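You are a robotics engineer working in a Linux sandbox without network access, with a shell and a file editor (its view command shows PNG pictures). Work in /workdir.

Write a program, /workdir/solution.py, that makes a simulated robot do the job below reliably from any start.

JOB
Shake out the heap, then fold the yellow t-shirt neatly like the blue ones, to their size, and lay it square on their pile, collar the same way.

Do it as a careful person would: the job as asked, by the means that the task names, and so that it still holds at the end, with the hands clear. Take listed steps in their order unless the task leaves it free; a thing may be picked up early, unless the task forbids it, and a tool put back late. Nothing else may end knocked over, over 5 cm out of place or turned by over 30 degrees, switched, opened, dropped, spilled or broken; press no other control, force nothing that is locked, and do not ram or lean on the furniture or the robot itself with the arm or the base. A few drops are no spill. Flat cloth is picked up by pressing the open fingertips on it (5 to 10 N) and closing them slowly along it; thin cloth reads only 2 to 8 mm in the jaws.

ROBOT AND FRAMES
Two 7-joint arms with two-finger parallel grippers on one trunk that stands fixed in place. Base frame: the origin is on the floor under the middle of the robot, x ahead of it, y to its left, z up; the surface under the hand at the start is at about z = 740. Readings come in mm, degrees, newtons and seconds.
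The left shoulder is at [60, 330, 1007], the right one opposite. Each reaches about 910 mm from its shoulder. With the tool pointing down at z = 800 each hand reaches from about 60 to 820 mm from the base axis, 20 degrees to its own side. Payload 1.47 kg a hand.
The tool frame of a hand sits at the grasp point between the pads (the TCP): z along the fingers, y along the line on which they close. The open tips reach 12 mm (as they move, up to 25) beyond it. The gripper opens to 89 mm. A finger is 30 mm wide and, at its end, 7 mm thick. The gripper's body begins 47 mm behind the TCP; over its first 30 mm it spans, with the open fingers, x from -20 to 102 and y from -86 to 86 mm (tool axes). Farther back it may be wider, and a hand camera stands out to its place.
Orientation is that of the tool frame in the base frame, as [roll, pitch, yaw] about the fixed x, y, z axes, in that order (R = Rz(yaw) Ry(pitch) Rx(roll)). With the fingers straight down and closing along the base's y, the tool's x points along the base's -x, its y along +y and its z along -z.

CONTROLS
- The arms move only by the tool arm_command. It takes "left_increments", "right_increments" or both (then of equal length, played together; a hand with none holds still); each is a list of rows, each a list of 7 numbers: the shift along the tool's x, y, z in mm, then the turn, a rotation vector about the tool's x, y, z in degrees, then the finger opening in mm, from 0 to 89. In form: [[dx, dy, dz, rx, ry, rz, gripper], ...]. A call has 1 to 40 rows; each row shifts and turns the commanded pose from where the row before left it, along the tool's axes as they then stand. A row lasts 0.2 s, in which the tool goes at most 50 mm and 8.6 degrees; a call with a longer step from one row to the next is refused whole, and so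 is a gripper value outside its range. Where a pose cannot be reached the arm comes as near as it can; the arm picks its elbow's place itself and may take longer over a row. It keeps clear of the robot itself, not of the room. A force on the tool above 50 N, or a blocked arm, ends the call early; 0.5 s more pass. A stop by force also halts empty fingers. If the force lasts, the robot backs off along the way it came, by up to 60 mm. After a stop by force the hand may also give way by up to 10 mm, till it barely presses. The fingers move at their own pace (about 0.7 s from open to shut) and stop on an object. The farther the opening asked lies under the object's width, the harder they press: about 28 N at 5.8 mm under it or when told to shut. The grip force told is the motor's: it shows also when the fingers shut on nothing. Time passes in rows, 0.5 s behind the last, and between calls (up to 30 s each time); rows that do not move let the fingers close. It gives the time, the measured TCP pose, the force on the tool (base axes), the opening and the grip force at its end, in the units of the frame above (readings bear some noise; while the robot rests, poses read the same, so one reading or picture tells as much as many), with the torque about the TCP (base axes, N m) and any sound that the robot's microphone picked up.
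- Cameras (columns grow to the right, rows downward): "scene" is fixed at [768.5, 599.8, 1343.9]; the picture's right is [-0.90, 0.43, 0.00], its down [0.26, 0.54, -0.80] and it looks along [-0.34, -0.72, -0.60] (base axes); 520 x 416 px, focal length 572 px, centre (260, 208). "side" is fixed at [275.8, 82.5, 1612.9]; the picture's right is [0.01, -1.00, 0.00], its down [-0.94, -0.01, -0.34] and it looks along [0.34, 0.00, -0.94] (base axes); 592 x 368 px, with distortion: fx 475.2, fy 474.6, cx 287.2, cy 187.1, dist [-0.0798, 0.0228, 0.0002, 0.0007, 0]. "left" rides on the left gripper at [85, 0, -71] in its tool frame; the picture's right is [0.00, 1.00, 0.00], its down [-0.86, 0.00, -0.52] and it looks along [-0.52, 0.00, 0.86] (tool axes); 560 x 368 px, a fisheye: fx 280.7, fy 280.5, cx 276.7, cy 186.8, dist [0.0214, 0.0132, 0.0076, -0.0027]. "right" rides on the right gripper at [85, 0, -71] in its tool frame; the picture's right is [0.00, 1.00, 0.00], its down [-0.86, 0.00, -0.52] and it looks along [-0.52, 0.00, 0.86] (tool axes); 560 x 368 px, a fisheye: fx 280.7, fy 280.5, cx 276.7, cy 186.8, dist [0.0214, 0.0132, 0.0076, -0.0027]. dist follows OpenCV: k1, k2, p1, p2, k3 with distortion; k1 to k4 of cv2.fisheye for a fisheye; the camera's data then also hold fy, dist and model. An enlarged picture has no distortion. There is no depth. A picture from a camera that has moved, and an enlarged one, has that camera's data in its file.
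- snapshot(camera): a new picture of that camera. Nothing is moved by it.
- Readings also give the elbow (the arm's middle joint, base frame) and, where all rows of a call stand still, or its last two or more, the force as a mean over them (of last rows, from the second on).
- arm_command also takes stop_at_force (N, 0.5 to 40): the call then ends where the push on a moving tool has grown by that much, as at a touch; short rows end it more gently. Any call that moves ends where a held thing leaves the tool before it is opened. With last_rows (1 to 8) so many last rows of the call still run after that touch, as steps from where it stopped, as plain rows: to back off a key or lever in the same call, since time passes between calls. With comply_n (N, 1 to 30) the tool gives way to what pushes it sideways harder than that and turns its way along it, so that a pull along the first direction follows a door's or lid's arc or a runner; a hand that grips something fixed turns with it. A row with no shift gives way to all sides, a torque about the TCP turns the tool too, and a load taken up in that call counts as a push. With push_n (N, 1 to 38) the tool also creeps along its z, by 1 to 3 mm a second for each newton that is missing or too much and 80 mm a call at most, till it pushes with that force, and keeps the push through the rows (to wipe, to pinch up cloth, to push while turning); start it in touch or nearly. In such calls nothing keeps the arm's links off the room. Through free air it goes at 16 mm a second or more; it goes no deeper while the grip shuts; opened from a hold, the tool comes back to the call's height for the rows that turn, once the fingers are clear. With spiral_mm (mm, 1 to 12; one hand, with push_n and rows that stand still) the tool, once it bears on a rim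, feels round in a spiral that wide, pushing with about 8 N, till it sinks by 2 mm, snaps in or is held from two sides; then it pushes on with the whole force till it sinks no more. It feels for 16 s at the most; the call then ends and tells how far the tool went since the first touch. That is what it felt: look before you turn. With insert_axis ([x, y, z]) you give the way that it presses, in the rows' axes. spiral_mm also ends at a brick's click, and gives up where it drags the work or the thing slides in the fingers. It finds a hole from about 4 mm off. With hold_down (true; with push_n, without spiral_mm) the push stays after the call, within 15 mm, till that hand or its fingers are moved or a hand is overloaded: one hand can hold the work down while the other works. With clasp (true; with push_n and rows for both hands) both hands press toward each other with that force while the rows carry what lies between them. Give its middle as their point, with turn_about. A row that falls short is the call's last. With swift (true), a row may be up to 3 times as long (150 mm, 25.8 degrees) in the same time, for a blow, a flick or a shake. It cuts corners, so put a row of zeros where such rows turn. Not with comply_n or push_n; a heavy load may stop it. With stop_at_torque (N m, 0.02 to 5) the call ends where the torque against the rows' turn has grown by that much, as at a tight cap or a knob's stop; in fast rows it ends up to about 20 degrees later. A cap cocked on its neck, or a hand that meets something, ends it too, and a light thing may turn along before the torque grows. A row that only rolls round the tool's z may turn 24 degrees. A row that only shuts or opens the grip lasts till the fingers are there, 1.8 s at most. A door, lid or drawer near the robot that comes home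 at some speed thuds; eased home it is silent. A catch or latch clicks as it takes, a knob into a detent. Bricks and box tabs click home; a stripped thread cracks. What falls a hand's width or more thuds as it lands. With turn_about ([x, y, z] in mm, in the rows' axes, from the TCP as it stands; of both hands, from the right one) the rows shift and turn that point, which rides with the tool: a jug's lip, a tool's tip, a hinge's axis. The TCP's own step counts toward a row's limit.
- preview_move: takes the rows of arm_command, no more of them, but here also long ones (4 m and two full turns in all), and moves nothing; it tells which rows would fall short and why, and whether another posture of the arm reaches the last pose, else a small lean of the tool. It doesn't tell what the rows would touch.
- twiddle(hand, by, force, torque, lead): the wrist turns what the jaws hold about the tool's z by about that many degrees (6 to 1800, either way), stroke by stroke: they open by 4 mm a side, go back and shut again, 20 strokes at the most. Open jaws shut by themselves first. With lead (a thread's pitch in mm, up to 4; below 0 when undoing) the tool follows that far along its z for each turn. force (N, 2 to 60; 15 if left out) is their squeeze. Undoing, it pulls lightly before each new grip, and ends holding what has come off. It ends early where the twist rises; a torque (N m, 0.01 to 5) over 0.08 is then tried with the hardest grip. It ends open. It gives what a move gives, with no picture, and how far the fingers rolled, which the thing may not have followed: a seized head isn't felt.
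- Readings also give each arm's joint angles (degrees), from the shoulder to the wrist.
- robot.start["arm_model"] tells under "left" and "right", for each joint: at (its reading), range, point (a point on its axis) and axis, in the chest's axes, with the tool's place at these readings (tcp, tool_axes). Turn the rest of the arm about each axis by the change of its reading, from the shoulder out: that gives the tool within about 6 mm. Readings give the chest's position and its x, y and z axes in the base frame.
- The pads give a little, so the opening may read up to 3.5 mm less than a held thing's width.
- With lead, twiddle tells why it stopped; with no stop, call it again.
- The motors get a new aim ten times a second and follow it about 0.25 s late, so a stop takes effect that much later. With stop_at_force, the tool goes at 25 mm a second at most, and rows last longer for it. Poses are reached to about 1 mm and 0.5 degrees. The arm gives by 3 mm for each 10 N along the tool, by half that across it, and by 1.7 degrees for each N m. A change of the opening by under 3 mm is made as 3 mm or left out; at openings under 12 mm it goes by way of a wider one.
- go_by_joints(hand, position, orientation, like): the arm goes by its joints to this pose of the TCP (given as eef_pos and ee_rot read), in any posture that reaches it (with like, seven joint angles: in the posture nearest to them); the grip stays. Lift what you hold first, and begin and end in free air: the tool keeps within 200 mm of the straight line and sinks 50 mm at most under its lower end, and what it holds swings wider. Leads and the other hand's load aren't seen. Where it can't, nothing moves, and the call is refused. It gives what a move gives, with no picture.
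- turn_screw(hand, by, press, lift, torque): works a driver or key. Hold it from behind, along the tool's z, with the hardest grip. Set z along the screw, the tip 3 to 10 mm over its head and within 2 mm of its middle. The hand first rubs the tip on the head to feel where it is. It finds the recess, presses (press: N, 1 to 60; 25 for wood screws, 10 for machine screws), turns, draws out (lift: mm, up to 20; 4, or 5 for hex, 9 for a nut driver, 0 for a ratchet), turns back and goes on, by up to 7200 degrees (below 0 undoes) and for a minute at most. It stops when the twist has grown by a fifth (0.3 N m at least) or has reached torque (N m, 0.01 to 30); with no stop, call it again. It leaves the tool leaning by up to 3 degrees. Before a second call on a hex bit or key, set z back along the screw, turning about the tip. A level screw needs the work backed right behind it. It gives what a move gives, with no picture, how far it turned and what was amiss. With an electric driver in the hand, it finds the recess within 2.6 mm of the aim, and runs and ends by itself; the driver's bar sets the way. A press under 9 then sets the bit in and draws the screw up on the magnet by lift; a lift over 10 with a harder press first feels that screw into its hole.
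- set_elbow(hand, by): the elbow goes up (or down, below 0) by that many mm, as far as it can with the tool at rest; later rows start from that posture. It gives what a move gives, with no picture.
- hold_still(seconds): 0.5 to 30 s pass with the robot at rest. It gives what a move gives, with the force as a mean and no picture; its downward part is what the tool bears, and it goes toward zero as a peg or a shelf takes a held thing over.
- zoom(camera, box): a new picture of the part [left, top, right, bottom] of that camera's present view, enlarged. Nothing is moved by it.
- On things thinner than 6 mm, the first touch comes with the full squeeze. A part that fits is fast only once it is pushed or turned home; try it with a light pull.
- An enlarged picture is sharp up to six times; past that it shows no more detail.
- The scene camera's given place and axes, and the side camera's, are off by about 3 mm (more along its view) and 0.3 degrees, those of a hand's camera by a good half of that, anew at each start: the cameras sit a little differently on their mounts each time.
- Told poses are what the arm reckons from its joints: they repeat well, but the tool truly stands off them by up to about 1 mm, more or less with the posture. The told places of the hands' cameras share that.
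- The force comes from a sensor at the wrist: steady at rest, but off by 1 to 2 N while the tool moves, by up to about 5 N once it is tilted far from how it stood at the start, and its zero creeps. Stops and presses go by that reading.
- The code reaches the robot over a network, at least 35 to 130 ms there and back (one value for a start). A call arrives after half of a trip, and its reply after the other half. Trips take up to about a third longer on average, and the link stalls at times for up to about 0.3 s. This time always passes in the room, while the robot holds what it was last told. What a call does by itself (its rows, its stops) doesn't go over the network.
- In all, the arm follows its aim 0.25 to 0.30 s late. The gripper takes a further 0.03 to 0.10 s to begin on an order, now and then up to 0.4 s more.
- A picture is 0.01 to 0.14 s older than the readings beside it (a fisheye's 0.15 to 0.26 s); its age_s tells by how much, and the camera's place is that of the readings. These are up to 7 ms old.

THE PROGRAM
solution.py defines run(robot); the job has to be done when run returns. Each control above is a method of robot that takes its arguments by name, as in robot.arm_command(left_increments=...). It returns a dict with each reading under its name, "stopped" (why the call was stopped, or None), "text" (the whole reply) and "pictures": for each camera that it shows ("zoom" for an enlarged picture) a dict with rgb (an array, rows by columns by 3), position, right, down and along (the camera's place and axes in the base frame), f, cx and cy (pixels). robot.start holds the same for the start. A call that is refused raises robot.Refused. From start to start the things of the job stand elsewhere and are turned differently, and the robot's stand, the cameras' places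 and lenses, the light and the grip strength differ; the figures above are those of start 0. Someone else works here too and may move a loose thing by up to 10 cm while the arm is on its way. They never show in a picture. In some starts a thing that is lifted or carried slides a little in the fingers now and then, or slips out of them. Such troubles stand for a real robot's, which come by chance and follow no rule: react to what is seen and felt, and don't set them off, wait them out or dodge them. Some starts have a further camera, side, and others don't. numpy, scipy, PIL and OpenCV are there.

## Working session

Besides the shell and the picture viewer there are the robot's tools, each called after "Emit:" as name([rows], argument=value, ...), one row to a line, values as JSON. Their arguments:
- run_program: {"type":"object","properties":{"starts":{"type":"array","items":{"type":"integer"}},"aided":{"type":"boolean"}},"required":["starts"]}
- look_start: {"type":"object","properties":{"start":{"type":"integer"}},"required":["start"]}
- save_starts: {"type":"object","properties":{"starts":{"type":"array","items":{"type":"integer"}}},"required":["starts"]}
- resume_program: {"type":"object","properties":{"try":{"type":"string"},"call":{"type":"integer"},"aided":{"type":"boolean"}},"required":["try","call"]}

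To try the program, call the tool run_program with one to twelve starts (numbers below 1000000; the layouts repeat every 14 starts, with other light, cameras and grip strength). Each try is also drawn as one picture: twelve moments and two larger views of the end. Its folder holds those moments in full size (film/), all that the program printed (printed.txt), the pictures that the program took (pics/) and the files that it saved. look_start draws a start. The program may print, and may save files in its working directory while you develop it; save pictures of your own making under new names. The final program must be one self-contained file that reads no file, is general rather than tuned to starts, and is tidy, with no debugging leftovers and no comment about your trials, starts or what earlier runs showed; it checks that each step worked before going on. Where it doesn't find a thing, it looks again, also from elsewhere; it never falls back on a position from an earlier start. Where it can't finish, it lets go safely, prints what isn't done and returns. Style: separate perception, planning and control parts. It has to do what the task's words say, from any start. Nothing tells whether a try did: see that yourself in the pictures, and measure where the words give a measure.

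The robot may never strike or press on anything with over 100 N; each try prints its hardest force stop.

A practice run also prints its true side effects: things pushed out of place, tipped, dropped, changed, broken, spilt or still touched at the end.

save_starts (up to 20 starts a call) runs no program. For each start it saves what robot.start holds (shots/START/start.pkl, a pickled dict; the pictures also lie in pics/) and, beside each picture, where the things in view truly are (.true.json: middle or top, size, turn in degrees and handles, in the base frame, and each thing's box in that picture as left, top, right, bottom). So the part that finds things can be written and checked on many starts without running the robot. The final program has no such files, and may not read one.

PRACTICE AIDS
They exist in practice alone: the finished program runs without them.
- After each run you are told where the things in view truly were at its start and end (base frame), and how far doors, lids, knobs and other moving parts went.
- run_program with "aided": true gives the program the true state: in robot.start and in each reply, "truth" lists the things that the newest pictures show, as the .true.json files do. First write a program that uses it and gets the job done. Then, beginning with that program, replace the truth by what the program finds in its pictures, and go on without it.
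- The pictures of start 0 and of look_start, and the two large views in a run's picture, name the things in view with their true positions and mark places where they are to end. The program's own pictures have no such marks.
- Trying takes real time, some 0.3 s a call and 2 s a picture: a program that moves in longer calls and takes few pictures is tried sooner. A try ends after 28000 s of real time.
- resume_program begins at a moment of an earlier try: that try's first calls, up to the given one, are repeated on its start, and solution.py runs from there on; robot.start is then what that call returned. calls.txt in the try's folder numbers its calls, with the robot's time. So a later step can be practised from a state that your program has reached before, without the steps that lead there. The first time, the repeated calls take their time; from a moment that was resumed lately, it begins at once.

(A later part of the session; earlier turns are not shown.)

```bash
cd /workdir; ls; ls dev src; wc -l src/*; ls tries 2>/dev/null | tail -20
```

```text
dev
old
pics
runs
shots
solution.py
src
start0
tmp
dev:
b.sh
brief.py
build.py
chain2d.py
crop.py
data.py
dry.py
e1.py
e2.py
e3.py
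e4.py
fake.py
fake2.py
grid.sh
j1.py
j2.py
j3.py
j4.py
kin.py
last.sh
lib0.py
mock.py
mont.py
off.py
stages.py
t1.py
t2.py
t3.py
t4.py
t5.py
trace.py
trace2.py
util.py
v1.py
v2.py
v3.py
v4.py
v5.py
v6.py
widths.py
x1.py
x2.py
x3.py
x4.py
x5.py
x6.py
y1.py
y2.py

src:
a_head.py
b2_pattern.py
b3_box.py
b_camera.py
c_plan.py
d_control.py
e_moves.py
f_job.py
z_debug.py
   87 src/a_head.py
  124 src/b2_pattern.py
   69 src/b3_box.py
  130 src/b_camera.py
  515 src/c_plan.py
  173 src/d_control.py
  167 src/e_moves.py
  269 src/f_job.py
  109 src/z_debug.py
 1643 total
```

```bash
cd /workdir; cat src/a_head.py src/b_camera.py
```

```text
"""Shake out the yellow t-shirt, fold it like the blue ones and lay it on their pile.

The shirt is shaken out and spread, front up, on a free lane of the table. Its sides and then its lower
half are tucked under. The folded shirt is slid behind the pile's collar end and drawn onto the pile by
its fold; where that place is out of reach, the pile's board is pulled nearer and pushed back afterwards.

Lengths are in mm, angles in degrees, forces in N, places in the robot's base frame.
"""
from collections import namedtuple

import cv2
import numpy as np
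from scipy import ndimage
from scipy.spatial import cKDTree
from scipy.spatial.transform import Rotation

HANDS = ("left", "right")
SIDE = {"left": 1, "right": -1}
OTHER = {"left": "right", "right": "left"}
SHOULDER = {"left": np.array([60.0, 330.0, 1007.0]), "right": np.array([60.0, -330.0, 1007.0])}
TABLE_Z = 740.0
OPEN = 89.0
RELEASE = 24.0  # the opening that lets cloth go
TIP = 25.0  # the shut fingers end this far beyond the TCP
FINGER_WIDTH = 30.0


class Setback(Exception):
    """A step did not come out as planned."""


def unit(v):
    v = np.asarray(v, float)
    return v / max(np.linalg.norm(v), 1e-9)


def heading(v):
    return float(np.degrees(np.arctan2(v[1], v[0])))


def toward(angle):
    return np.array([np.cos(np.radians(angle)), np.sin(np.radians(angle))])


def wrap(angle, period=360.0):
    return (angle + period / 2) % period - period / 2


def across(v):
    return np.array([-v[1], v[0]])


def above(xy, height):
    return np.array([xy[0], xy[1], TABLE_Z + height])


class Frame(namedtuple("Frame", "origin up")):
    """Axes on the table: v runs along `up`, which points to a garment's collar, and u to the left of it."""

    def world(self, uv):
        uv = np.asarray(uv, float)
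        return self.origin + uv[..., :1] * across(self.up) + uv[..., 1:] * self.up

    def local(self, xy):
        return (np.asarray(xy, float) - self.origin) @ np.array([across(self.up), self.up]).T

    def direction(self, uv):
        return self.world(unit(uv)) - self.origin

    def shifted(self, uv):
        return Frame(self.world(uv), self.up)

    def turn_to(self, other):
        return wrap(heading(other.up) - heading(self.up))


class Box(namedtuple("Box", "frame width length")):
    """A rectangle on the table, with its frame at the middle."""

    def corners(self):
        return self.frame.world(np.array([[1, 1], [1, -1], [-1, -1], [-1, 1]]) * [self.width / 2, self.length / 2])

    def end(self, sign):
        """The middle of the collar's end (sign 1) or of the other."""
        return self.frame.world((0, sign * self.length / 2))



# ---------------------------------------------------------------------------------------------
# Perception
# ---------------------------------------------------------------------------------------------

class View:
    """A picture of a hand's camera (fisheye or enlarged) with the camera's geometry."""

    def __init__(self, picture, gripper=()):
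        self.rgb = np.asarray(picture["rgb"])
        self.position = np.asarray(picture["position"], float)
        self.axes = np.array([picture["right"], picture["down"], picture["along"]], float)
        self.focal = np.array([picture["f"], picture.get("fy", picture["f"])], float)
        self.centre = np.array([picture["cx"], picture["cy"]], float)
        self.fisheye = np.asarray(picture["dist"], float) if picture.get("model") == "fisheye" else None
        self.clear = np.ones(self.rgb.shape[:2], np.uint8)
        for corners in gripper:
            outline = np.clip(self.project(corners), -5000, 5000).astype(np.int32)
            cv2.fillConvexPoly(self.clear, cv2.convexHull(outline), 0)

    def project(self, points):
        local = (np.asarray(points, float) - self.position) @ self.axes.T
        if self.fisheye is None:
            scale = 1 / np.maximum(local[..., 2], 1e-3)
        else:
            radius = np.maximum(np.hypot(local[..., 0], local[..., 1]), 1e-9)
            angle = np.arctan2(radius, local[..., 2])
            square = np.minimum(angle, 1.4) ** 2
            scale = angle * (1 + square * np.polyval(self.fisheye[::-1], square)) / radius
        return local[..., :2] * scale[..., None] * self.focal + self.centre


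class Chart:
    """What some views show of a level plane, as a map whose rows go along x and columns along y."""

    def __init__(self, views, height=3.0, corner=(200.0, -480.0), size=(860, 1300), step=2.0):
        self.views, self.corner, self.step = views, np.asarray(corner, float), step
        x, y = np.meshgrid(*(c + np.arange(0, s, step) for c, s in zip(corner, size)), indexing="ij")
        self.xy = np.stack([x, y], -1)
        points = np.stack([x, y, np.full_like(x, TABLE_Z + height)], -1)
        self.rgb = np.zeros(x.shape + (3,), np.float32)
        nearest, self.source = np.full(x.shape, np.inf), np.zeros(x.shape, np.uint8)
        for index, view in enumerate(views):
            pixels = view.project(points).astype(np.float32)
            distance = np.linalg.norm(self.xy - view.position[:2], axis=-1)
            better = (cv2.remap(view.clear, pixels, None, cv2.INTER_NEAREST) > 0) & (distance < nearest)
            self.rgb[better] = cv2.remap(view.rgb, pixels, None, cv2.INTER_LINEAR)[better]
            nearest[better], self.source[better] = distance[better], index
        self.seen = np.isfinite(nearest)
        level = np.log(cv2.GaussianBlur(self.rgb, (0, 0), 0.7) + 4)
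        self.light = level[..., 1]
        warm, yellow = level[..., 0] - level[..., 1], level[..., 1] - level[..., 2]
        self.green = self.seen & (warm < 0.03) & (yellow > 0.1) & (self.light > 3.2)
        mat = [np.median(c[self.green]) for c in (warm, yellow)] if self.green.sum() > 500 else (-0.15, 0.28)
        self.warm, self.yellow = warm - mat[0], yellow - mat[1]  # colours as they differ from the mat's

    def blob(self, mask, least=1500.0):
        """The largest patch of a mask with its holes filled, or None if under `least` square mm."""
        mask = cv2.morphologyEx((mask & self.seen).astype(np.uint8), cv2.MORPH_OPEN, np.ones((3, 3), np.uint8))
        count, labels, stats, _ = cv2.connectedComponentsWithStats(mask)
        if count < 2 or stats[1:, cv2.CC_STAT_AREA].max() * self.step ** 2 < least:
            return None
        return ndimage.binary_fill_holes(labels == 1 + np.argmax(stats[1:, cv2.CC_STAT_AREA]))

    def shirt(self):
        yellow = (self.yellow > 0.42) & (self.warm > 0.15) & (self.yellow > self.warm - 0.05)
        return self.blob(cv2.morphologyEx(yellow.astype(np.uint8), cv2.MORPH_CLOSE, np.ones((3, 3), np.uint8)) > 0)

    def blue(self, least=8000.0):
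        return self.blob((self.yellow < -0.3) & (self.warm < 0.13), least)

    def board(self, middle, near_edge):
        """The white board that lies round this place, with the part of it that is covered."""
        near = (np.linalg.norm(self.xy - middle, axis=-1) < 240) & (self.xy[..., 0] > near_edge + 8)
        patch = self.blob(ndimage.binary_opening(near & ~self.green, np.ones((5, 5))))
        if patch is None:
            return None
        white = patch & (self.warm > 0.13) & (self.yellow < np.minimum(self.warm - 0.2, 0.05))
        white = ndimage.binary_opening(white, np.ones((3, 3)))
        return hull_of(white) if white.sum() * self.step ** 2 > 3000 else None

    def print_up(self, mask):
        """Whether the red print on the shirt's front shows."""
        return (mask & (self.warm > 0.95)).sum() * self.step ** 2 > 600

    def table_corner(self):
        """x of the mat's near edge and y of its right edge."""
        mat = self.blob(self.green)
        near = self.xy[np.argmax(mat, axis=0), 0, 0][mat.sum(axis=0) > 40]
        right = self.xy[0, np.argmax(mat, axis=1), 1][mat.sum(axis=1) > 40]
        return np.percentile(near, 20), np.percentile(right, 20)

    def heart(self, mask):
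        """The point that lies deepest inside a patch."""
        return self.xy[np.unravel_index(np.argmax(ndimage.distance_transform_edt(mask)), mask.shape)]

    def outline(self, mask):
        contours, _ = cv2.findContours(mask.astype(np.uint8), cv2.RETR_EXTERNAL, cv2.CHAIN_APPROX_NONE)
        return self.corner + self.step * max(contours, key=len)[:, 0, ::-1]

    def sample(self, values, xy):
        index = np.moveaxis((np.asarray(xy, float) - self.corner) / self.step, -1, 0)
        return ndimage.map_coordinates(values.astype(np.float32), index, order=1, mode="nearest")


def hull_of(mask):
    points = cv2.convexHull(np.argwhere(mask)[:, ::-1].astype(np.int32))
    return cv2.fillConvexPoly(np.zeros(mask.shape, np.uint8), points, 1) > 0


Tip = namedtuple("Tip", "point inward bluntness")


def way_in(chart, mask, point, radius):
    """For a point on the cloth's outline: the direction that leads from it into the cloth."""
    cloth = chart.xy[mask]
    return unit(cloth[np.linalg.norm(cloth - point, axis=1) < radius].mean(axis=0) - point)


def tips(chart, mask, radius=45.0):
    """The corners that stick out of the cloth's outline."""
    outline = chart.outline(mask)
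    in_view = chart.sample(ndimage.binary_erosion(chart.seen, iterations=6), outline) > 0.5
    reach = int(radius / chart.step)
    disc = cv2.getStructuringElement(cv2.MORPH_ELLIPSE, (2 * reach + 1,) * 2).astype(np.float32)
    blunt = chart.sample(cv2.filter2D(mask.astype(np.float32), -1, disc / disc.sum()), outline)
    blunt = ndimage.gaussian_filter1d(blunt, 1.5, mode="wrap")
    sharpest = (blunt == ndimage.minimum_filter1d(blunt, reach + 1, mode="wrap")) & (blunt < 0.46)
    return [Tip(outline[i], way_in(chart, mask, outline[i], radius), blunt[i]) for i in np.flatnonzero(sharpest & in_view)]
```

```bash
cd /workdir; cat src/b2_pattern.py src/b3_box.py
```

```text
# One half of a t-shirt that lies flat: u runs across it from the middle, v up from the hem.
PATTERN = {"hem": (160, 0), "armpit": (158, 242), "underarm": (196, 236), "cuff": (238, 316),
           "shoulder": (157, 370), "neck": (50, 418), "nape": (20, 406)}
HALF_WIDTH, LENGTH = PATTERN["hem"][0], PATTERN["neck"][1]


def shoulder_line(u):
    """v of the shirt's upper edge."""
    return float(np.interp(u, *zip(PATTERN["neck"], PATTERN["shoulder"])))


def pattern_of(folded=(), at=0.0):
    """The shirt's outline, with these sides (1, -1) folded under at that distance from the middle."""
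    narrow = [(at, 0), (at, shoulder_line(at)), PATTERN["neck"], PATTERN["nape"]]
    left, right = (np.array(narrow if side in folded else list(PATTERN.values()), float) for side in (1, -1))
    return np.vstack([left, right[::-1] * [-1, 1]])


def resample(loop, spacing, smooth=0.0):
    """Evenly spaced points of a closed line, with their outward normals."""
    closed = np.vstack([loop, loop[:1]])
    length = np.r_[0, np.cumsum(np.linalg.norm(np.diff(closed, axis=0), axis=1))]
    stations = np.linspace(0, length[-1], max(8, int(length[-1] / spacing)), endpoint=False)
    points = np.column_stack([np.interp(stations, length, closed[:, k]) for k in (0, 1)])
    soft = ndimage.gaussian_filter1d(points, smooth, axis=0, mode="wrap") if smooth else points
    tangents = np.roll(soft, -1, axis=0) - np.roll(soft, 1, axis=0)
    turning = np.sign(cv2.contourArea(points.astype(np.float32), oriented=True))
    normals = turning * tangents[:, ::-1] * [1, -1]
    return points, normals / np.maximum(np.linalg.norm(normals, axis=1, keepdims=True), 1e-9)


class Match:
    """The pose in which a pattern's outline agrees best with the cloth's, and where it agrees."""

    def __init__(self, chart, mask, pattern, guess=None, about=None):
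        self.chart, self.mask, self.pattern = chart, mask, pattern
        self.uv, self.uv_normals = resample(pattern, 10.0, 0.6)
        self.edge, self.normals = resample(chart.outline(mask), 5.0, 1.5)
        self.tree = cKDTree(np.hstack([self.edge, 22 * self.normals]))
        self.cloth = chart.xy[::4, ::4][mask[::4, ::4]]
        self.area = mask.sum() * chart.step ** 2
        self.frame = max(map(self.refined, [guess] if guess else self.voted(about)), key=self.rating)
        self.misses, self.partners = self.pairs(self.frame)
        self.merit = self.rating(self.frame)

    def voted(self, about, keep=14, cell=12.0):
        """Likely poses: at each turn, edge points that face the same way vote for a shift."""
        edge, normals = self.edge[::2], self.normals[::2]
        low, cells = edge.mean(axis=0) - 30 * cell, 60
        peaks = []
        for angle in range(0, 360, 5) if about is None else heading(about) + np.arange(-25, 26, 5):
            turned = Frame(np.zeros(2), toward(angle))
            i, j = np.nonzero(turned.world(self.uv_normals) @ normals.T > 0.95)
            middles = edge[j] - turned.world(self.uv[i] - [0, LENGTH / 2])
            index = np.clip(((middles - low) / cell).astype(int), 0, cells - 1)
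            once = np.unique((i * cells + index[:, 0]) * cells + index[:, 1]) % cells ** 2
            votes = cv2.blur(np.bincount(once, minlength=cells ** 2).reshape(cells, cells).astype(np.float32), (2, 2))
            best = np.unravel_index(np.argmax(votes), votes.shape)
            peaks.append((votes[best], Frame(low + cell * np.array(best) - turned.up * LENGTH / 2, turned.up)))
        heights = np.array([votes for votes, _ in peaks])
        order = np.argsort(-heights * (heights == ndimage.maximum_filter1d(heights, 3, mode="wrap")), kind="stable")
        return [peaks[k][1] for k in order[:keep]]

    def pairs(self, frame):
        """For each point of the pattern: how far it misses the cloth's edge, and the edge point nearest to it."""
        return self.tree.query(np.hstack([frame.world(self.uv), 22 * (frame.world(self.uv_normals) - frame.origin)]))

    def refined(self, frame):
        for tolerance in (30, 25, 20, 16, 13, 11, 10, 10):
            misses, nearest = self.pairs(frame)
            weights = 1 / (1 + (misses / tolerance) ** 4)
            points, normals = frame.world(self.uv), self.normals[nearest]
            pivot = np.average(points, axis=0, weights=weights)
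            arms = (points - pivot) / 200
            rows = np.column_stack([normals, arms[:, 0] * normals[:, 1] - arms[:, 1] * normals[:, 0]])
            errors = np.sum((self.edge[nearest] - points) * normals, axis=1)
            step = np.linalg.solve((rows.T * weights) @ rows + 0.3 * np.eye(3), (rows.T * weights) @ errors)
            offset = frame.origin - pivot
            frame = Frame(frame.origin + step[:2] + step[2] / 200 * across(offset),
                          toward(heading(frame.up) + np.degrees(step[2] / 200)))
        return frame

    def overhang(self, frame, margin=8.0):
        """The share of the cloth that lies outside the pattern."""
        polygon = self.pattern.astype(np.float32)
        return np.mean([cv2.pointPolygonTest(polygon, tuple(p), True) < -margin for p in frame.local(self.cloth)[::3]])

    def rating(self, frame):
        return np.mean(1 / (1 + (self.pairs(frame)[0] / 11) ** 4)) - 1.5 * self.overhang(frame)

    def agreement(self, uv, radius, tolerance=15.0):
        """The share of the pattern's outline round a place along which the cloth's edge runs."""
        return float(np.mean(self.misses[np.linalg.norm(self.uv - uv, axis=1) < radius] < tolerance))

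    def edge_at(self, uv):
        """The point of the cloth's edge that answers to this point of the pattern's."""
        return self.edge[self.partners[np.argmin(np.linalg.norm(self.uv - uv, axis=1))]]

    def nearest(self, point):
        return self.edge[np.argmin(np.linalg.norm(self.edge - point, axis=1))]

    def hem_corner(self, side):
        """The point of the cloth's edge, near the pattern's corner, that lies farthest out."""
        off = np.linalg.norm(self.edge - self.frame.world((side * HALF_WIDTH, 0)), axis=1)
        near = self.edge[off < max(70.0, off.min() + 20)]
        return near[np.argmax(near @ self.frame.direction((side, -1)))]

    def half_width(self, side, v):
        """How far out the cloth's edge runs on this side, that far up from the hem."""
        edge = self.frame.local(self.edge) * [side, 1]
        near = edge[(edge[:, 0] > 40) & (abs(edge[:, 1] - v) < 18)]
        return float(np.median(near[:, 0])) if len(near) else 0.0

    def stray(self, side, at):
        """How far the cloth's edge strays, at the most, from a fold along this side."""
        u, v = self.frame.local(self.edge).T
        return float(np.max(abs(side * u - at), where=(side * u > 0) & (v > 30) & (v < shoulder_line(at) - 22), initial=0))

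    def creased(self):
        """The area of the creases on the shirt's body, away from its seams and its print."""
        u, v = np.moveaxis(abs(self.frame.local(self.chart.xy)), -1, 0)
        body = (v > 28) & (v < 335) & np.where(v < 205, u < 135, (u > 70) & (u < 95))
        return (creases(self.chart, self.mask) & body).sum() * self.chart.step ** 2


def box_of(chart, mask, up):
    """The rectangle that a patch's edges follow, with its axis near `up`."""
    outline, normals = resample(chart.outline(mask), 3.0, 4.0)
    angles = np.degrees(np.arctan2(normals[:, 1], normals[:, 0]))
    axis = np.degrees(np.angle(np.exp(4j * np.radians(angles)).sum())) / 4
    for _ in range(3):
        off = wrap(angles - axis, 90)
        axis += np.average(off, weights=np.exp(-(off / 10) ** 2))
    frame = Frame(np.zeros(2), toward(heading(up) + wrap(axis - heading(up), 90)))
    low, high = np.percentile(frame.local(outline), (1.5, 98.5), axis=0)
    return Box(frame.shifted((low + high) / 2), *(high - low))


def collar_of(chart, mask, within=True):
    """The deepest point of the notch that the collar leaves in a folded shirt's outline."""
    depth = ndimage.distance_transform_edt(hull_of(mask)) * (~mask & within)
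    return chart.xy[depth >= depth.max() - 1].mean(axis=0)


def folded_box(chart, mask):
    """The rectangle round a folded shirt, with its axis toward the collar."""
    return box_of(chart, mask, collar_of(chart, mask) - chart.xy[mask].mean(axis=0))


def creases(chart, mask):
    """Where the plain yellow parts of a patch show the shading of a crease."""
    plain = mask & (abs(chart.warm - 0.45) < 0.2) & (chart.yellow > 0.55)
    plain &= ndimage.maximum_filter(chart.source, 3) == ndimage.minimum_filter(chart.source, 3)
    shading = cv2.GaussianBlur(chart.light, (0, 0), 1.0) - cv2.GaussianBlur(chart.light, (0, 0), 2.5)
    return ndimage.binary_erosion(plain, iterations=5) & (abs(shading) > 0.025)


def protrusion(chart, mask, box):
    """How far anything sticks out of a folded shirt's sides and of its fold."""
    u, v = box.frame.local(chart.outline(mask)).T
    edges = [(side * u, abs(v) < box.length / 2 - 30) for side in (1, -1)] + [(-v, abs(u) < box.width / 2 - 20)]
    return max(out.max() - np.median(out[along & (out > 0)]) for out, along in edges)


def flaws(chart, mask, box, model, slack=0.0):
    """What keeps the shirt in this box from being folded as neatly as the model."""
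    collar = box.frame.local(collar_of(chart, mask, box.frame.local(chart.xy)[..., 1] > box.length / 2 - 24))
    D.log("NEAT", box.frame.origin, heading(box.frame.up), "size", box.width, box.length, "model", model.width, model.length, "out", protrusion(chart, mask, box), "fill", mask.sum() * chart.step ** 2 / (box.width * box.length), "collar", collar, "creases", creases(chart, mask).sum() * 4)  # dbg
    checks = {
        "its size is off": max(abs(box.width - model.width - 5), abs(box.length - model.length - 5)) > 17 + slack,
        "a part sticks out": protrusion(chart, mask, box) > 10.5 + 0.6 * slack,
        "it is not square": mask.sum() * chart.step ** 2 < (0.88 - slack / 300) * box.width * box.length,
        "its collar does not show in the middle": abs(collar[0]) > 22 + slack or not chart.print_up(mask)}
    return [flaw for flaw, found in checks.items() if found]


def near_end(chart, box):
    """v, in the box's frame, of the blue shirt's fold, of which only a part needs to show; None if too little does."""
    blue = chart.blue(600.0)
    if blue is None:
        return None
    u, v = box.frame.local(chart.xy[blue]).T
    strips = [v[abs(u - middle) < 5] for middle in range(-65, 66, 10)]
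    ends = [strip.min() for strip in strips if len(strip) > 20]
    return float(np.percentile(ends, 35)) if len(ends) > 2 else None


def uncovered(chart, box):
    """How far blue cloth shows beyond the edges of a box."""
    blue = ndimage.binary_opening(chart.seen & (chart.yellow < -0.3) & (chart.warm < 0.13), np.ones((3, 3)))
    beyond = np.max(abs(box.frame.local(chart.xy[blue])) - [box.width / 2, box.length / 2], axis=1)
    return float(np.max(beyond, where=beyond < 150, initial=0))
```

```bash
cd /workdir; cat src/c_plan.py
```

```text
# ---------------------------------------------------------------------------------------------
# Planning: the arms' geometry
# ---------------------------------------------------------------------------------------------

# yaw: where the tool's x (the camera's side) points; lean: the fingers' tilt from straight down, as a level vector
Pose = namedtuple("Pose", "position yaw lean grip")
UPPER_ARM, FOREARM, WRIST_OFFSET, HAND_LENGTH = 297.0, 352.0, 76.0, 246.0
NEAREST, REACH = 170.0, 628.0  # from the shoulder to the wrist, with the elbow neither shut nor straight
HAND_BALLS = np.array([[0, 0, 0, 28], [0, 32, -60, 40], [0, -32, -60, 40], [85, 0, -71, 32], [45, 0, -105, 38],
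                       [0, 0, -120, 52], [0, 0, -185, 52], [0, 0, -250, 58]], float)


def fingers(lean):
    angle = np.radians(np.hypot(*lean))
    return np.append(np.sin(angle) * unit(lean), -np.cos(angle))


def finger_length(opening):
    """How far the fingertips reach beyond the TCP."""
    return np.interp(opening, (0, 40, 50, 64, OPEN), (TIP, 23.6, 22, 19.5, 12))


def orientation(yaw, lean):
    c, s = toward(yaw)
    return cv2.Rodrigues(np.radians([lean[1], -lean[0], 0.0]))[0] @ np.array([[c, s, 0], [s, -c, 0], [0, 0, -1]])


def bearing(hand, position):
    return heading(np.asarray(position[:2]) - SHOULDER[hand][:2])


def easy_yaw(hand, position, yaw):
    """Among yaw and its repeats, the one nearest to the middle of the wrist's range."""
    middle = bearing(hand, position)
    return middle + wrap(yaw - middle)


def wrist(hand, pose):
    """The wrist's place, from the shoulder."""
    along = fingers(pose.lean)
    flange = pose.position - HAND_LENGTH * along - SHOULDER[hand]
    return flange - WRIST_OFFSET * unit(flange - (flange @ along) * along)


def strain(hand, pose):
    """Zero for a comfortable pose; grows as the arm has to stretch or to fold up, or the wrist to twist."""
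    span, twist = np.linalg.norm(wrist(hand, pose)), abs(pose.yaw - bearing(hand, pose.position))
    return 8 * max(0, span - REACH) + 2 * max(0, NEAREST - span) + max(0, twist - 115) + 6 * max(0, twist - 145)


def balls(hand, pose, forearm=None):
    """Balls (x, y, z, radius) that cover the hand and the forearm; if that isn't given, the elbow points up."""
    centres = pose.position + HAND_BALLS[:, :3] @ orientation(pose.yaw, pose.lean).T
    if forearm is None:
        joint = wrist(hand, pose)
        line, length = unit(joint), min(np.linalg.norm(joint), UPPER_ARM + FOREARM)
        along = (UPPER_ARM ** 2 - FOREARM ** 2 + length ** 2) / (2 * length)
        elbow = along * line + np.sqrt(max(UPPER_ARM ** 2 - along ** 2, 0)) * unit([0, 0, 1] - line[2] * line)
        forearm = SHOULDER[hand] + [joint, elbow]
    return np.column_stack([np.vstack([centres, np.linspace(*forearm, 5)]), np.r_[HAND_BALLS[:, 3], 62, 64, 66, 68, 70]])


def clearance(one, other):
    """The least gap between two arms' balls, over the moments (last axis but two) of a move."""
    one, other = one[..., :, None, :], other[..., None, :, :]
    return (np.linalg.norm(one[..., :3] - other[..., :3], axis=-1) - one[..., 3] - other[..., 3]).min(axis=(-1, -2, -3))


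def between(a, b, step=48.0, turn=8.3):
    """How many steps it takes from one pose to another."""
    swing = 1.12 * np.hypot(b.yaw - a.yaw, np.linalg.norm(b.lean - a.lean))
    return int(np.ceil(max(1, np.linalg.norm(b.position - a.position) / step, swing / turn)))


def steps(a, b, count):
    return [Pose(*(p + share * (q - p) for p, q in zip(a, b)))._replace(grip=b.grip)
            for share in np.arange(1, count + 1) / count]


class Chain:
    """An arm's joints. Along a path they turn as little as they can, so the posture can be foreseen."""

    def __init__(self, start, hand):
        model, chest = start["arm_model"][hand], np.array(start["chest axes"], float)
        self.hand, self.at = hand, np.array(model["at"], float)
        self.points = start["chest position"] + np.array(model["point"]) @ chest
        self.axes = np.array([unit(axis) for axis in np.array(model["axis"]) @ chest])
        self.tcp = start["chest position"] + np.array(model["tcp"]) @ chest
        self.tool = (np.array(model["tool_axes"]) @ chest).T
        self.limits = np.array(model["range"], float).T
        self.limits[0, [3, 5]] = 26, 4  # neither a straight elbow nor a straight wrist

    def forward(self, angles):
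        turn, shift, points, axes = np.eye(3), np.zeros(3), [], []
        for point, axis, angle in zip(self.points, self.axes, np.radians(angles - self.at)):
            points.append(turn @ point + shift)
            axes.append(turn @ axis)
            turn = turn @ cv2.Rodrigues(axis * angle)[0]
            shift = points[-1] - turn @ point
        return turn @ self.tcp + shift, turn @ self.tool, np.array(points), np.array(axes)

    def follow(self, angles, pose):
        """The joint angles at a pose near the present one, and the joints' places."""
        for _ in range(3):
            tcp, tool, points, axes = self.forward(angles)
            error = np.r_[pose.position - tcp, 200 * cv2.Rodrigues(orientation(pose.yaw, pose.lean) @ tool.T)[0].ravel()]
            jacobian = np.vstack([np.cross(axes, tcp - points).T, 200 * axes.T])
            angles = angles + np.degrees(jacobian.T @ np.linalg.solve(jacobian @ jacobian.T + 400 * np.eye(6), error))
        return angles, points

    def foresee(self, angles, pose, goals):
        """(the least room in degrees that the joints keep, the balls at each goal) along a route."""
        room, shapes = np.inf, []
        for goal in goals:
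            for pose in steps(pose, goal, between(pose, goal, 70.0, 20.0)):
                angles, points = self.follow(angles, pose)
                room = min(room, np.min(angles - self.limits[0]), np.min(self.limits[1] - angles))
            shapes.append(balls(self.hand, goal, points[[5, 3]]))
        return room, np.array(shapes)


def easy_posture(hand, pose):
    """Joint angles with the elbow up, from which the arm can reach out in any direction."""
    return [30.0, 5.0, -15.0, 90.0, 0.0, 80.0, float(SIDE[hand] * (pose.yaw - bearing(hand, pose.position)))]


def reaching(hand, tip, yaw, lean=(0.0, 0.0), grip=0.0):
    """The pose with the fingertips there, leaning as much farther from the shoulder as reaching takes."""
    outward, tried = toward(bearing(hand, tip)), []
    for extra in range(0, 75, 3):
        tilt = lean + extra * outward
        tried.append(Pose(tip - TIP * fingers(tilt), yaw, tilt, grip))
        if np.linalg.norm(wrist(hand, tried[-1])) <= REACH:
            return tried[-1]
    return min(tried, key=lambda pose: np.linalg.norm(wrist(hand, pose)))


def standing(hand, point, height, yaw, opening, least_tilt=0):
    """The pose with both open fingertips at this height, leaning about their closing line as far as reaching takes."""
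    camera_up = toward(yaw) @ toward(bearing(hand, point)) > 0
    for tilt in range(least_tilt, 46 if camera_up else 21, 2):
        lean = (tilt if camera_up else -tilt) * toward(yaw)
        tip = above(point, height + FINGER_WIDTH / 2 * np.sin(np.radians(tilt)))
        pose = Pose(tip - finger_length(opening) * fingers(lean), yaw, lean, opening)
        if np.linalg.norm(wrist(hand, pose)) <= REACH:
            break
    return pose


def raised(pose, height):
    return pose._replace(position=pose.position + [0, 0, height])


def looking(hand, camera, yaw):
    """The pose in which the hand's camera, at that place, has a clear view of what lies under it."""
    lean = 17 * toward(yaw)
    axes = orientation(yaw, lean)
    return reaching(hand, camera + axes @ ([0, 0, TIP] - HAND_BALLS[3, :3]), yaw, lean, OPEN)


def parked(hand):
    return reaching(hand, np.array([330.0, 480 * SIDE[hand], 1100]), -40.0 * SIDE[hand], grip=OPEN)


# ---------------------------------------------------------------------------------------------
# Planning: pinches and the ways that the hands go with them
# ---------------------------------------------------------------------------------------------

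# The fingers meet at `point`. With sweep 1 the finger that `closing` points to stays put, and the other comes to it.
# A slant (degrees) raises that finger, for thick cloth.
Grasp = namedtuple("Grasp", "point closing opening sweep thickness cost slant", defaults=[0.0])
# hover, touch, shut: the poses of the pinch; route: the poses that follow it
Plan = namedtuple("Plan", "cost grasp hover touch shut route")


def tip_grasps(tip):
    return [Grasp(tip.point + 22 * tip.inward, across(tip.inward), 64.0, 0.0, 6.0, 0.0)]


def edge_grasps(edge, inward, depth):
    """Pinches that sweep an edge, with all its layers, against the finger that stands on the cloth."""
    return [Grasp(edge + depth * inward, toward(heading(inward) + angle), depth + 12, 1.0, 3.0,
                  0.5 * abs(angle) + 0.03 * angle ** 2) for angle in (0, 15, -15, 30, -30, 50, -50)]


def ridge_grasps(point, outward, thickness):
    """Pinches that raise a ridge through the point, and leave the cloth on its inner side in place."""
    return [Grasp(point - 20 * outward, toward(heading(-outward) + angle), 40.0, 1.0, thickness, 0.1 * angle ** 2)
            for angle in (0, 12, -12, 24, -24)]


def fold_grasps(packet):
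    """Pinches that scoop up the middle of a folded shirt's fold."""
    up = packet.frame.up
    return [Grasp(packet.end(-1) + 30 * up, up, 42.0, 1.0, 4.0, slant, slant) for slant in range(12, 40, 3)]


def closing_shift(grasp):
    """How the hand moves while its fingers close, so that the lower fingertip stays on the table."""
    drop = max(0.0, grasp.opening / 2 * np.sin(np.radians(grasp.slant)) - grasp.thickness / 2)
    return np.append(grasp.sweep * grasp.opening / 2 * grasp.closing, -drop)


def pinch_plans(hand, grasps):
    """The ways for one hand to make one of these pinches."""
    for grasp in grasps:
        for side in (90, -90):
            yaw = easy_yaw(hand, grasp.point, heading(grasp.closing) + side)
            for tilt in (0, 10, -10, 20, -20, 30, 40):
                lean = tilt * toward(yaw) + grasp.slant * grasp.closing
                corner = FINGER_WIDTH / 2 * np.sin(np.radians(tilt))
                tip = above(grasp.point + 0.6 * corner * toward(yaw), grasp.thickness + abs(corner))
                shut = Pose(tip - TIP * fingers(lean), yaw, lean, 0.0)
                start = tip - closing_shift(grasp)
                touch = Pose(start - (finger_length(grasp.opening) + 2) * fingers(lean), yaw, lean, grasp.opening)
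                hover = touch._replace(position=touch.position - 60 * fingers(lean))
                cost = grasp.cost + 0.4 * abs(tilt) + 0.015 * tilt ** 2 + max(strain(hand, pose) for pose in (hover, touch, shut))
                yield Plan(cost, grasp, hover, touch, shut, [])


def with_routes(hand, grasps, routes, keep=40):
    """Pinch plans, cheapest first, each completed by the (cost, poses) that routes(hand, plan) offers."""
    plans = sorted(pinch_plans(hand, grasps), key=lambda plan: plan.cost)[:keep]
    plans = [plan._replace(cost=plan.cost + cost + max((strain(hand, pose) for pose in poses), default=0), route=poses)
             for plan in plans if plan.cost < plans[0].cost + 120 for cost, poses in routes(hand, plan)]
    return sorted(plans, key=lambda plan: plan.cost)


def poses_of(plan):
    return [plan.hover, plan.touch, plan.shut, *plan.route]


def best_plans(options, foresee, margin=15.0):
    """(cost, {hand: plan}) for the cheapest plans that the joints can follow and that keep the arms apart."""
    costs = [np.array([plan.cost for plan in plans]) for plans in options.values()]
    shapes = [np.array([[balls(hand, pose) for pose in poses_of(plan)] for plan in plans], np.float32)
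              for hand, plans in options.items()]
    crowding, checked = {}, set()
    while True:
        totals = costs[0] if len(costs) == 1 else costs[0][:, None] + costs[1]
        for row, extra in crowding.items():
            totals[row] += extra
        best = np.unravel_index(np.argmin(totals), totals.shape)
        if len(best) == 2 and best[0] not in crowding:
            crowding[best[0]] = 4 * np.maximum(0, margin - clearance(shapes[0][best[0]], shapes[1]))
        elif len(checked) > 60 or checked >= set(enumerate(best)):
            return float(totals[best]), {hand: options[hand][k] for hand, k in zip(options, best)}
        else:
            for (which, k), hand in zip(enumerate(best), options):
                if (which, k) not in checked:
                    checked.add((which, k))
                    room, shapes[which][k] = foresee(hand, poses_of(options[hand][k]))
                    costs[which][k] += min(400, 10 * max(0, 14 - room))
                    crowding.pop(best[0], None)


def one_handed(hand, grasps, routes, foresee):
    return best_plans({hand: with_routes(hand, grasps, routes)}, foresee)[1]


def two_handed(one, other, routes, foresee):
    """The best plans for taking both sets of grasps, whichever hand takes which.

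    routes(left's point, right's point) gives the function that offers the ways on from there.
    """
    results = []
    for left, right in ((one, other), (other, one)):
        if left[0].point[1] > right[0].point[1] - 130:
            ways = routes(left[0].point, right[0].point)
            options = {"left": with_routes("left", left, ways), "right": with_routes("right", right, ways)}
            results.append(best_plans(options, foresee))
    D.log("costs", [r[0] for r in results])  # dbg
    return min(results, key=lambda result: result[0])[1]


def letting_go(hand, pose, away):
    """Poses that open the fingers and draw them off the cloth in the direction `away`."""
    tip = pose.position + TIP * fingers(pose.lean)
    return [pose._replace(grip=RELEASE),
            reaching(hand, tip + np.append(30 * away, 16), pose.yaw, pose.lean, RELEASE),
            reaching(hand, tip + np.append(38 * away, 80), pose.yaw, pose.lean / 2, RELEASE)]


def side_tuck(beyond):
    """(outward, height, share of the lean) that lift a fold line till its flap hangs free, and lay it on the flap."""
    return [(-52, 68, 0.0), (-138, 150, 0.0), (-85, 80, 0.6), (beyond / 3 - 35, 34, 0.9), (beyond, 14, 1.0)]


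# The same for the lower half, which stays on the table so that its flaps cannot spring open.
HALF_TUCK = [(-47, 63, 0.0), (-135, 150, 0.0), (-46, 140, 0.3), (25, 102, 0.6), (70, 49, 0.9), (90, 22, 1.0)]


def tuck_routes(outward, stations, tension):
    """Routes along a tuck's stations, on which each hand draws outward along the fold by `tension`.

    The fingers lean so that the flap points under the cloth; the less they can, the farther they trail it at the end.
    """
    def for_points(left, right):
        def routes(hand, plan):
            apart = SIDE[hand] * unit(left - right)
            sideways = plan.shut.lean - (plan.shut.lean @ outward) * outward
            for tilt, dodge in ((32, 0), (32, 16), (20, 0), (20, 16), (8, 0), (8, 16), (0, 0)):
                last = (max(stations[-1][0], 4 + X["trail"] * (32 - tilt)), *stations[-1][1:])
                poses = [reaching(hand, above(plan.grasp.point + along * outward + (2 + tension * (1 - share)) * apart, rise),
                                  plan.shut.yaw, sideways - share * (tilt * outward + dodge * apart))
                         for along, rise, share in [*stations[:-1], last]]
                yield 0.7 * (32 + poses[-1].lean @ outward) + 0.3 * dodge, poses + letting_go(hand, poses[-1], outward)
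        return routes
    return for_points


def holding(hand, lane, yaw, span, along, height, tilt=0.0):
    """One hand's pose when both hold the cloth stretched across the lane."""
    return reaching(hand, above(lane.world([SIDE[hand] * span / 2, along]), height), yaw, tilt * lane.up)


def fling(hang, end):
    """(along, height, tilt, rows) of a swing that throws hanging cloth out, lands it at its farthest and trails it back."""
    far = end + hang + 41
    return [(far - 275, hang + 60, 8, None), (far, hang + 70, 8, 4), (far - 5, hang + 70, 8, 1), (far - 45, hang - 90, 8, 2),
            (end + 215, 140, 12, 7), (end + 85, 50, 18, 5), (end, 14, min(24, 10 + 0.4 * end), 4)]


def draw_on(hang, end):
    """The same for lowering the cloth before the table's edge and drawing it onto the table."""
    return [(60, hang + 60, 0, None), (-55, hang + 60, 0, 5), (-55, hang - 70, 0, 4), (60, hang - 170, 0, 5),
            (end - 190, 120, 0, 5), (end - 80, 50, -8, 5), (end, 14, -16, 4)]


def laying(hand, lane, yaw, span, stations):
    poses = [holding(hand, lane, yaw, span, *station[:3]) for station in stations]
    return poses + letting_go(hand, poses[-1], np.sign(stations[-1][0] - stations[-2][0]) * lane.up)


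def spread_routes(lane, stations):
    """Routes that lift cloth by two points till it hangs free over the lane, then lay it down."""
    def for_points(left, right):
        span, turn = np.linalg.norm(left - right), wrap(heading(across(lane.up)) - heading(left - right))

        def routes(hand, plan):
            yaw = plan.shut.yaw + turn
            along, height = stations[0][:2]
            halfway = Frame(((left + right) / 2 + lane.world([0, along])) / 2, toward(heading(lane.up) - turn / 2))
            for share in (1.0, 0.5):
                leaning = [(*station[:2], share * station[2]) for station in stations]
                yield 0.3 * abs(turn) + 25 * (1 - share), [
                    reaching(hand, above(plan.grasp.point, 110), plan.shut.yaw, plan.shut.lean),
                    holding(hand, halfway, yaw - turn / 2, span, 0, height / 2 + 60), *laying(hand, lane, yaw, span, leaning)]
        return routes
    return for_points


def lift_routes(hand, plan):
    return [(0.3 * abs(plan.shut.yaw + 70 * SIDE[hand]), [reaching(hand, above(plan.grasp.point, 150), plan.shut.yaw)])]


# ---------------------------------------------------------------------------------------------
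# Planning: the steps of the job
# ---------------------------------------------------------------------------------------------

Pile = namedtuple("Pile", "top board")
STAGE_GAP = 42.0  # room for a finger between the board and the folded shirt behind it
STAGE_REACH = 775.0  # the farthest from its shoulder that a hand presses the folded shirt


def choose_lane(near_edge, right_edge, board):
    """The frame of the strip of table in which the shirt is spread: as nearly ahead as the room allows."""
    room = PATTERN["cuff"][0] + 7
    y = max(right_edge + room, min(0.0, board.corners()[:, 1].min() - room))
    return Frame(np.array([near_edge + 23, y]), np.array([1.0, 0.0]))


def next_hold(match, done, slack):
    """After the holds in `done`: "shake", "shoulders" or "hem", or None if the shirt lies flat, front up."""
    last = done[-1]
    shoulders = [match.agreement((side * 110, shoulder_line(110)), 40) for side in (1, -1)]
    hem, sides = (min(match.agreement((side * HALF_WIDTH, v), 60, 15 + slack) for side in (1, -1)) for v in (0, 170))
    smooth = hem > 0.4 and sides > 0.8 and match.creased() < 1700 + 200 * slack
    upper = min(shoulders) > 0.8 and match.agreement((0, 410), 75) > 0.7
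    D.log("STATE", last, "merit", match.merit, "shoulders", shoulders, "hem", hem, "sides", sides, "collar", match.agreement((0, 410), 75), "creased", match.creased(), "front", match.chart.print_up(match.mask), "up", heading(match.frame.up), match.frame.origin, "area", match.area)  # dbg
    if last == "hem" and smooth and upper and match.chart.print_up(match.mask):
        return None
    if len(done) > 6 and "shake" not in done[-7:]:
        return "shake"
    if last == "shoulders":
        return "hem" if match.area > 95000 else "shake"
    if last == "hem" and match.merit > 0.3:
        return "hem" if smooth and done[-2:] != ["hem", "hem"] else "shoulders"
    if match.area > 55000 and hem >= 0.5 and match.merit > 0.2:
        return "hem"
    return "shoulders" if match.merit > 0.3 and np.mean(shoulders) >= 0.5 else "shake"


def spread_plan(match, hold, lane, foresee):
    """(plans, stations, the way that the collar will point) for spreading the shirt, held by its shoulders or its hem."""
    frame = match.frame
    if hold == "shoulders":
        depth, inward, collar = 30.0, -frame.up, lane.up
        edges = [match.edge_at((side * 120, shoulder_line(120))) for side in (1, -1)]
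        hang = shoulder_line(120) - depth
        stations = draw_on(hang, hang + 25)
    else:
        depth, inward, hang = 24.0, frame.up, LENGTH - 24.0
        edges = [match.nearest(match.hem_corner(side) + 25 * frame.direction((-side, 0))) for side in (1, -1)]
        flung = match.chart.print_up(match.mask) == (frame.up @ lane.up > 0)  # which way brings the front on top
        stations, collar = (fling(hang, depth + 10), lane.up) if flung else (draw_on(hang, hang + 15), -lane.up)
    grasps = [edge_grasps(edge, inward, depth) for edge in edges]
    return two_handed(*grasps, spread_routes(lane, stations), foresee), stations, collar


def side_plan(match, side, at, beyond, foresee):
    """Plans that tuck a side under. At the hem, the fold runs so far inward that the flap is wide enough to stay put."""
    frame, outward = match.frame, match.frame.direction((side, 0))
    inner = np.clip(match.half_width(side, 40) - X["flap"], at - X["floor"], at - 3)
    hem = frame.local(match.nearest(frame.world((side * inner, 0))))[1]
    points = frame.world([(side * inner, hem + 22), (side * (at + 1), shoulder_line(at) - 24)])
    D.log("INNER", match.half_width(side, 40), inner)  # dbg
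    grasps = [ridge_grasps(point, outward, 4.0) for point in points]
    return two_handed(*grasps, tuck_routes(outward, side_tuck(beyond), 4.0), foresee)


def half_plan(strip, model, foresee):
    points = strip.world([(side * (model.width / 2 - 22), LENGTH - model.length - 2) for side in (1, -1)])
    grasps = [ridge_grasps(point, -strip.up, 8.0) for point in points]
    return two_handed(*grasps, tuck_routes(-strip.up, HALF_TUCK, 0.0), foresee)


def stage_of(pile, packet):
    """Where the folded shirt waits to be drawn onto the pile: in line with it, behind its collar's end."""
    frame = pile.top.frame
    return frame.shifted((0, frame.local(pile.board.corners())[:, 1].max() + STAGE_GAP + packet.length / 2))


def pull_needed(hand, board, frames, near_edge):
    """How far the board has to come along its axis, staying on the table, for these frames behind it to be in reach."""
    way, places = -board.frame.up, np.array([frame.origin for frame in frames])
    for pull in range(0, 400, 5):
        distances = np.linalg.norm(places + pull * way - SHOULDER[hand][:2], axis=1)
        fits = distances[-1] <= STAGE_REACH and distances.max() <= STAGE_REACH + 20 and (places + pull * way)[-1, 0] > near_edge + 120
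        cramped = np.linalg.norm(board.end(-1) + pull * way - SHOULDER[hand][:2]) < 315
        if fits or cramped or (board.corners() + pull * way)[:, 0].min() < near_edge + 15:
            return float(pull)
    return 0.0


def shove_poses(hand, board, distance):
    """(hover, set down, pushed, backed off): the sides of the open fingers push a board along its axis."""
    sign = np.sign(distance)
    way, edge = sign * board.frame.up, board.end(-sign)
    camera_ahead = way @ toward(bearing(hand, edge)) > 0
    yaw = easy_yaw(hand, edge, heading(way if camera_ahead else -way))
    lead = 6.0 if camera_ahead else FINGER_WIDTH / 2  # from the fingertips' middle to where they touch
    down, pushed, clear = (standing(hand, edge + along * way, 3.0, yaw, 70.0, 18 * camera_ahead)
                           for along in (-27, abs(distance) - lead, abs(distance) - 27))
    return raised(down, 95), down, pushed, raised(clear, 10)


def way_to_stage(pile, packet):
    """The frames through which the folded shirt is slid round the board; it is first turned where there is room."""
    frame, stage = pile.top.frame, stage_of(pile, packet)
    u, v = frame.local(packet.frame.origin)
    side, behind = np.sign(u), frame.local(stage.origin)[1]
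    beside = (side * frame.local(pile.board.corners())[:, 0]).max() + 14
    if v > behind - 45:
        return [stage]
    room = beside + np.hypot(packet.width, packet.length) / 2
    if abs(packet.frame.turn_to(frame)) > (45 if abs(u) > room else 12):
        return [frame.shifted((side * max(abs(u), room), v))]
    return [frame.shifted((side * (beside + packet.width / 2), behind - 30)), stage]


def slide_poses(hand, start, frames, height, foresee):
    """The poses in which the open fingers, pressed on the middle of a folded shirt, take it through the frames."""
    turns = np.cumsum([a.turn_to(b) for a, b in zip([start, *frames], frames)])
    parts = [(start.origin, 0.0), *zip((frame.origin for frame in frames), turns)]
    parts = [parts[0]] + [(a + share * (b - a), s + share * (t - s)) for (a, s), (b, t) in zip(parts, parts[1:]) for share in (0.5, 1)]

    def cost(poses):
        effort = max(strain(hand, pose) + np.linalg.norm(pose.lean) for pose in poses)
        return effort + 0.1 * max(abs(pose.yaw - bearing(hand, pose.position)) for pose in poses)
    ways = sorted(([standing(hand, point, height, bearing(hand, start.origin) + twist + turn, 80.0) for point, turn in parts]
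                   for twist in range(-140, 141, 10)), key=cost)
    return min(ways[:6], key=lambda poses: cost(poses) + 10 * max(0, 14 - foresee(hand, [raised(poses[0], 70), *poses])[0]))


def staged(pile, packet):
    u, v = stage_of(pile, packet).local(packet.frame.origin)
    return abs(u) < 22 and -10 < v < 25 and abs(packet.frame.turn_to(pile.top.frame)) < 9


def stack_routes(packet, top, height):
    """Routes that draw a folded shirt by its fold over the pile's collar end and lay the fold down at the other."""
    frame, turn = top.frame, packet.frame.turn_to(top.frame)
    end = 21 - packet.length / 2
    stations = [(top.length / 2, 62), (30, 62), (end + 45, 46), (end, 38), (end, 24)]

    def routes(hand, plan):
        point, yaw = plan.grasp.point, plan.shut.yaw
        for tilt in (20, 10, 0):
            poses = [reaching(hand, above(point, 50), yaw, plan.shut.lean),
                     reaching(hand, above(point - 12 * frame.up, height + 38), yaw + turn, tilt * frame.up)]
            poses += [reaching(hand, above(frame.world((0, v)), height + rise), yaw + turn, tilt * frame.up) for v, rise in stations]
            yield 20 - tilt, poses + letting_go(hand, poses[-1], -frame.up)
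    return routes


def pat_poses(hand, top, height):
    """The poses in which the shut fingers press the folds of the shirt on the pile, along its sides and its end."""
    side, end = top.width / 2 - 20, top.length / 2 - 24
    rim = [(side, v) for v in np.linspace(0.7 * end, -end, 4)] + [(side / 3, -end)]
    points = top.frame.world(rim + [(-u, v) for u, v in rim[::-1]])
    yaw = easy_yaw(hand, top.frame.origin, heading(top.frame.up))
    return [reaching(hand, above(point, height + 11), yaw) for point in points]
```

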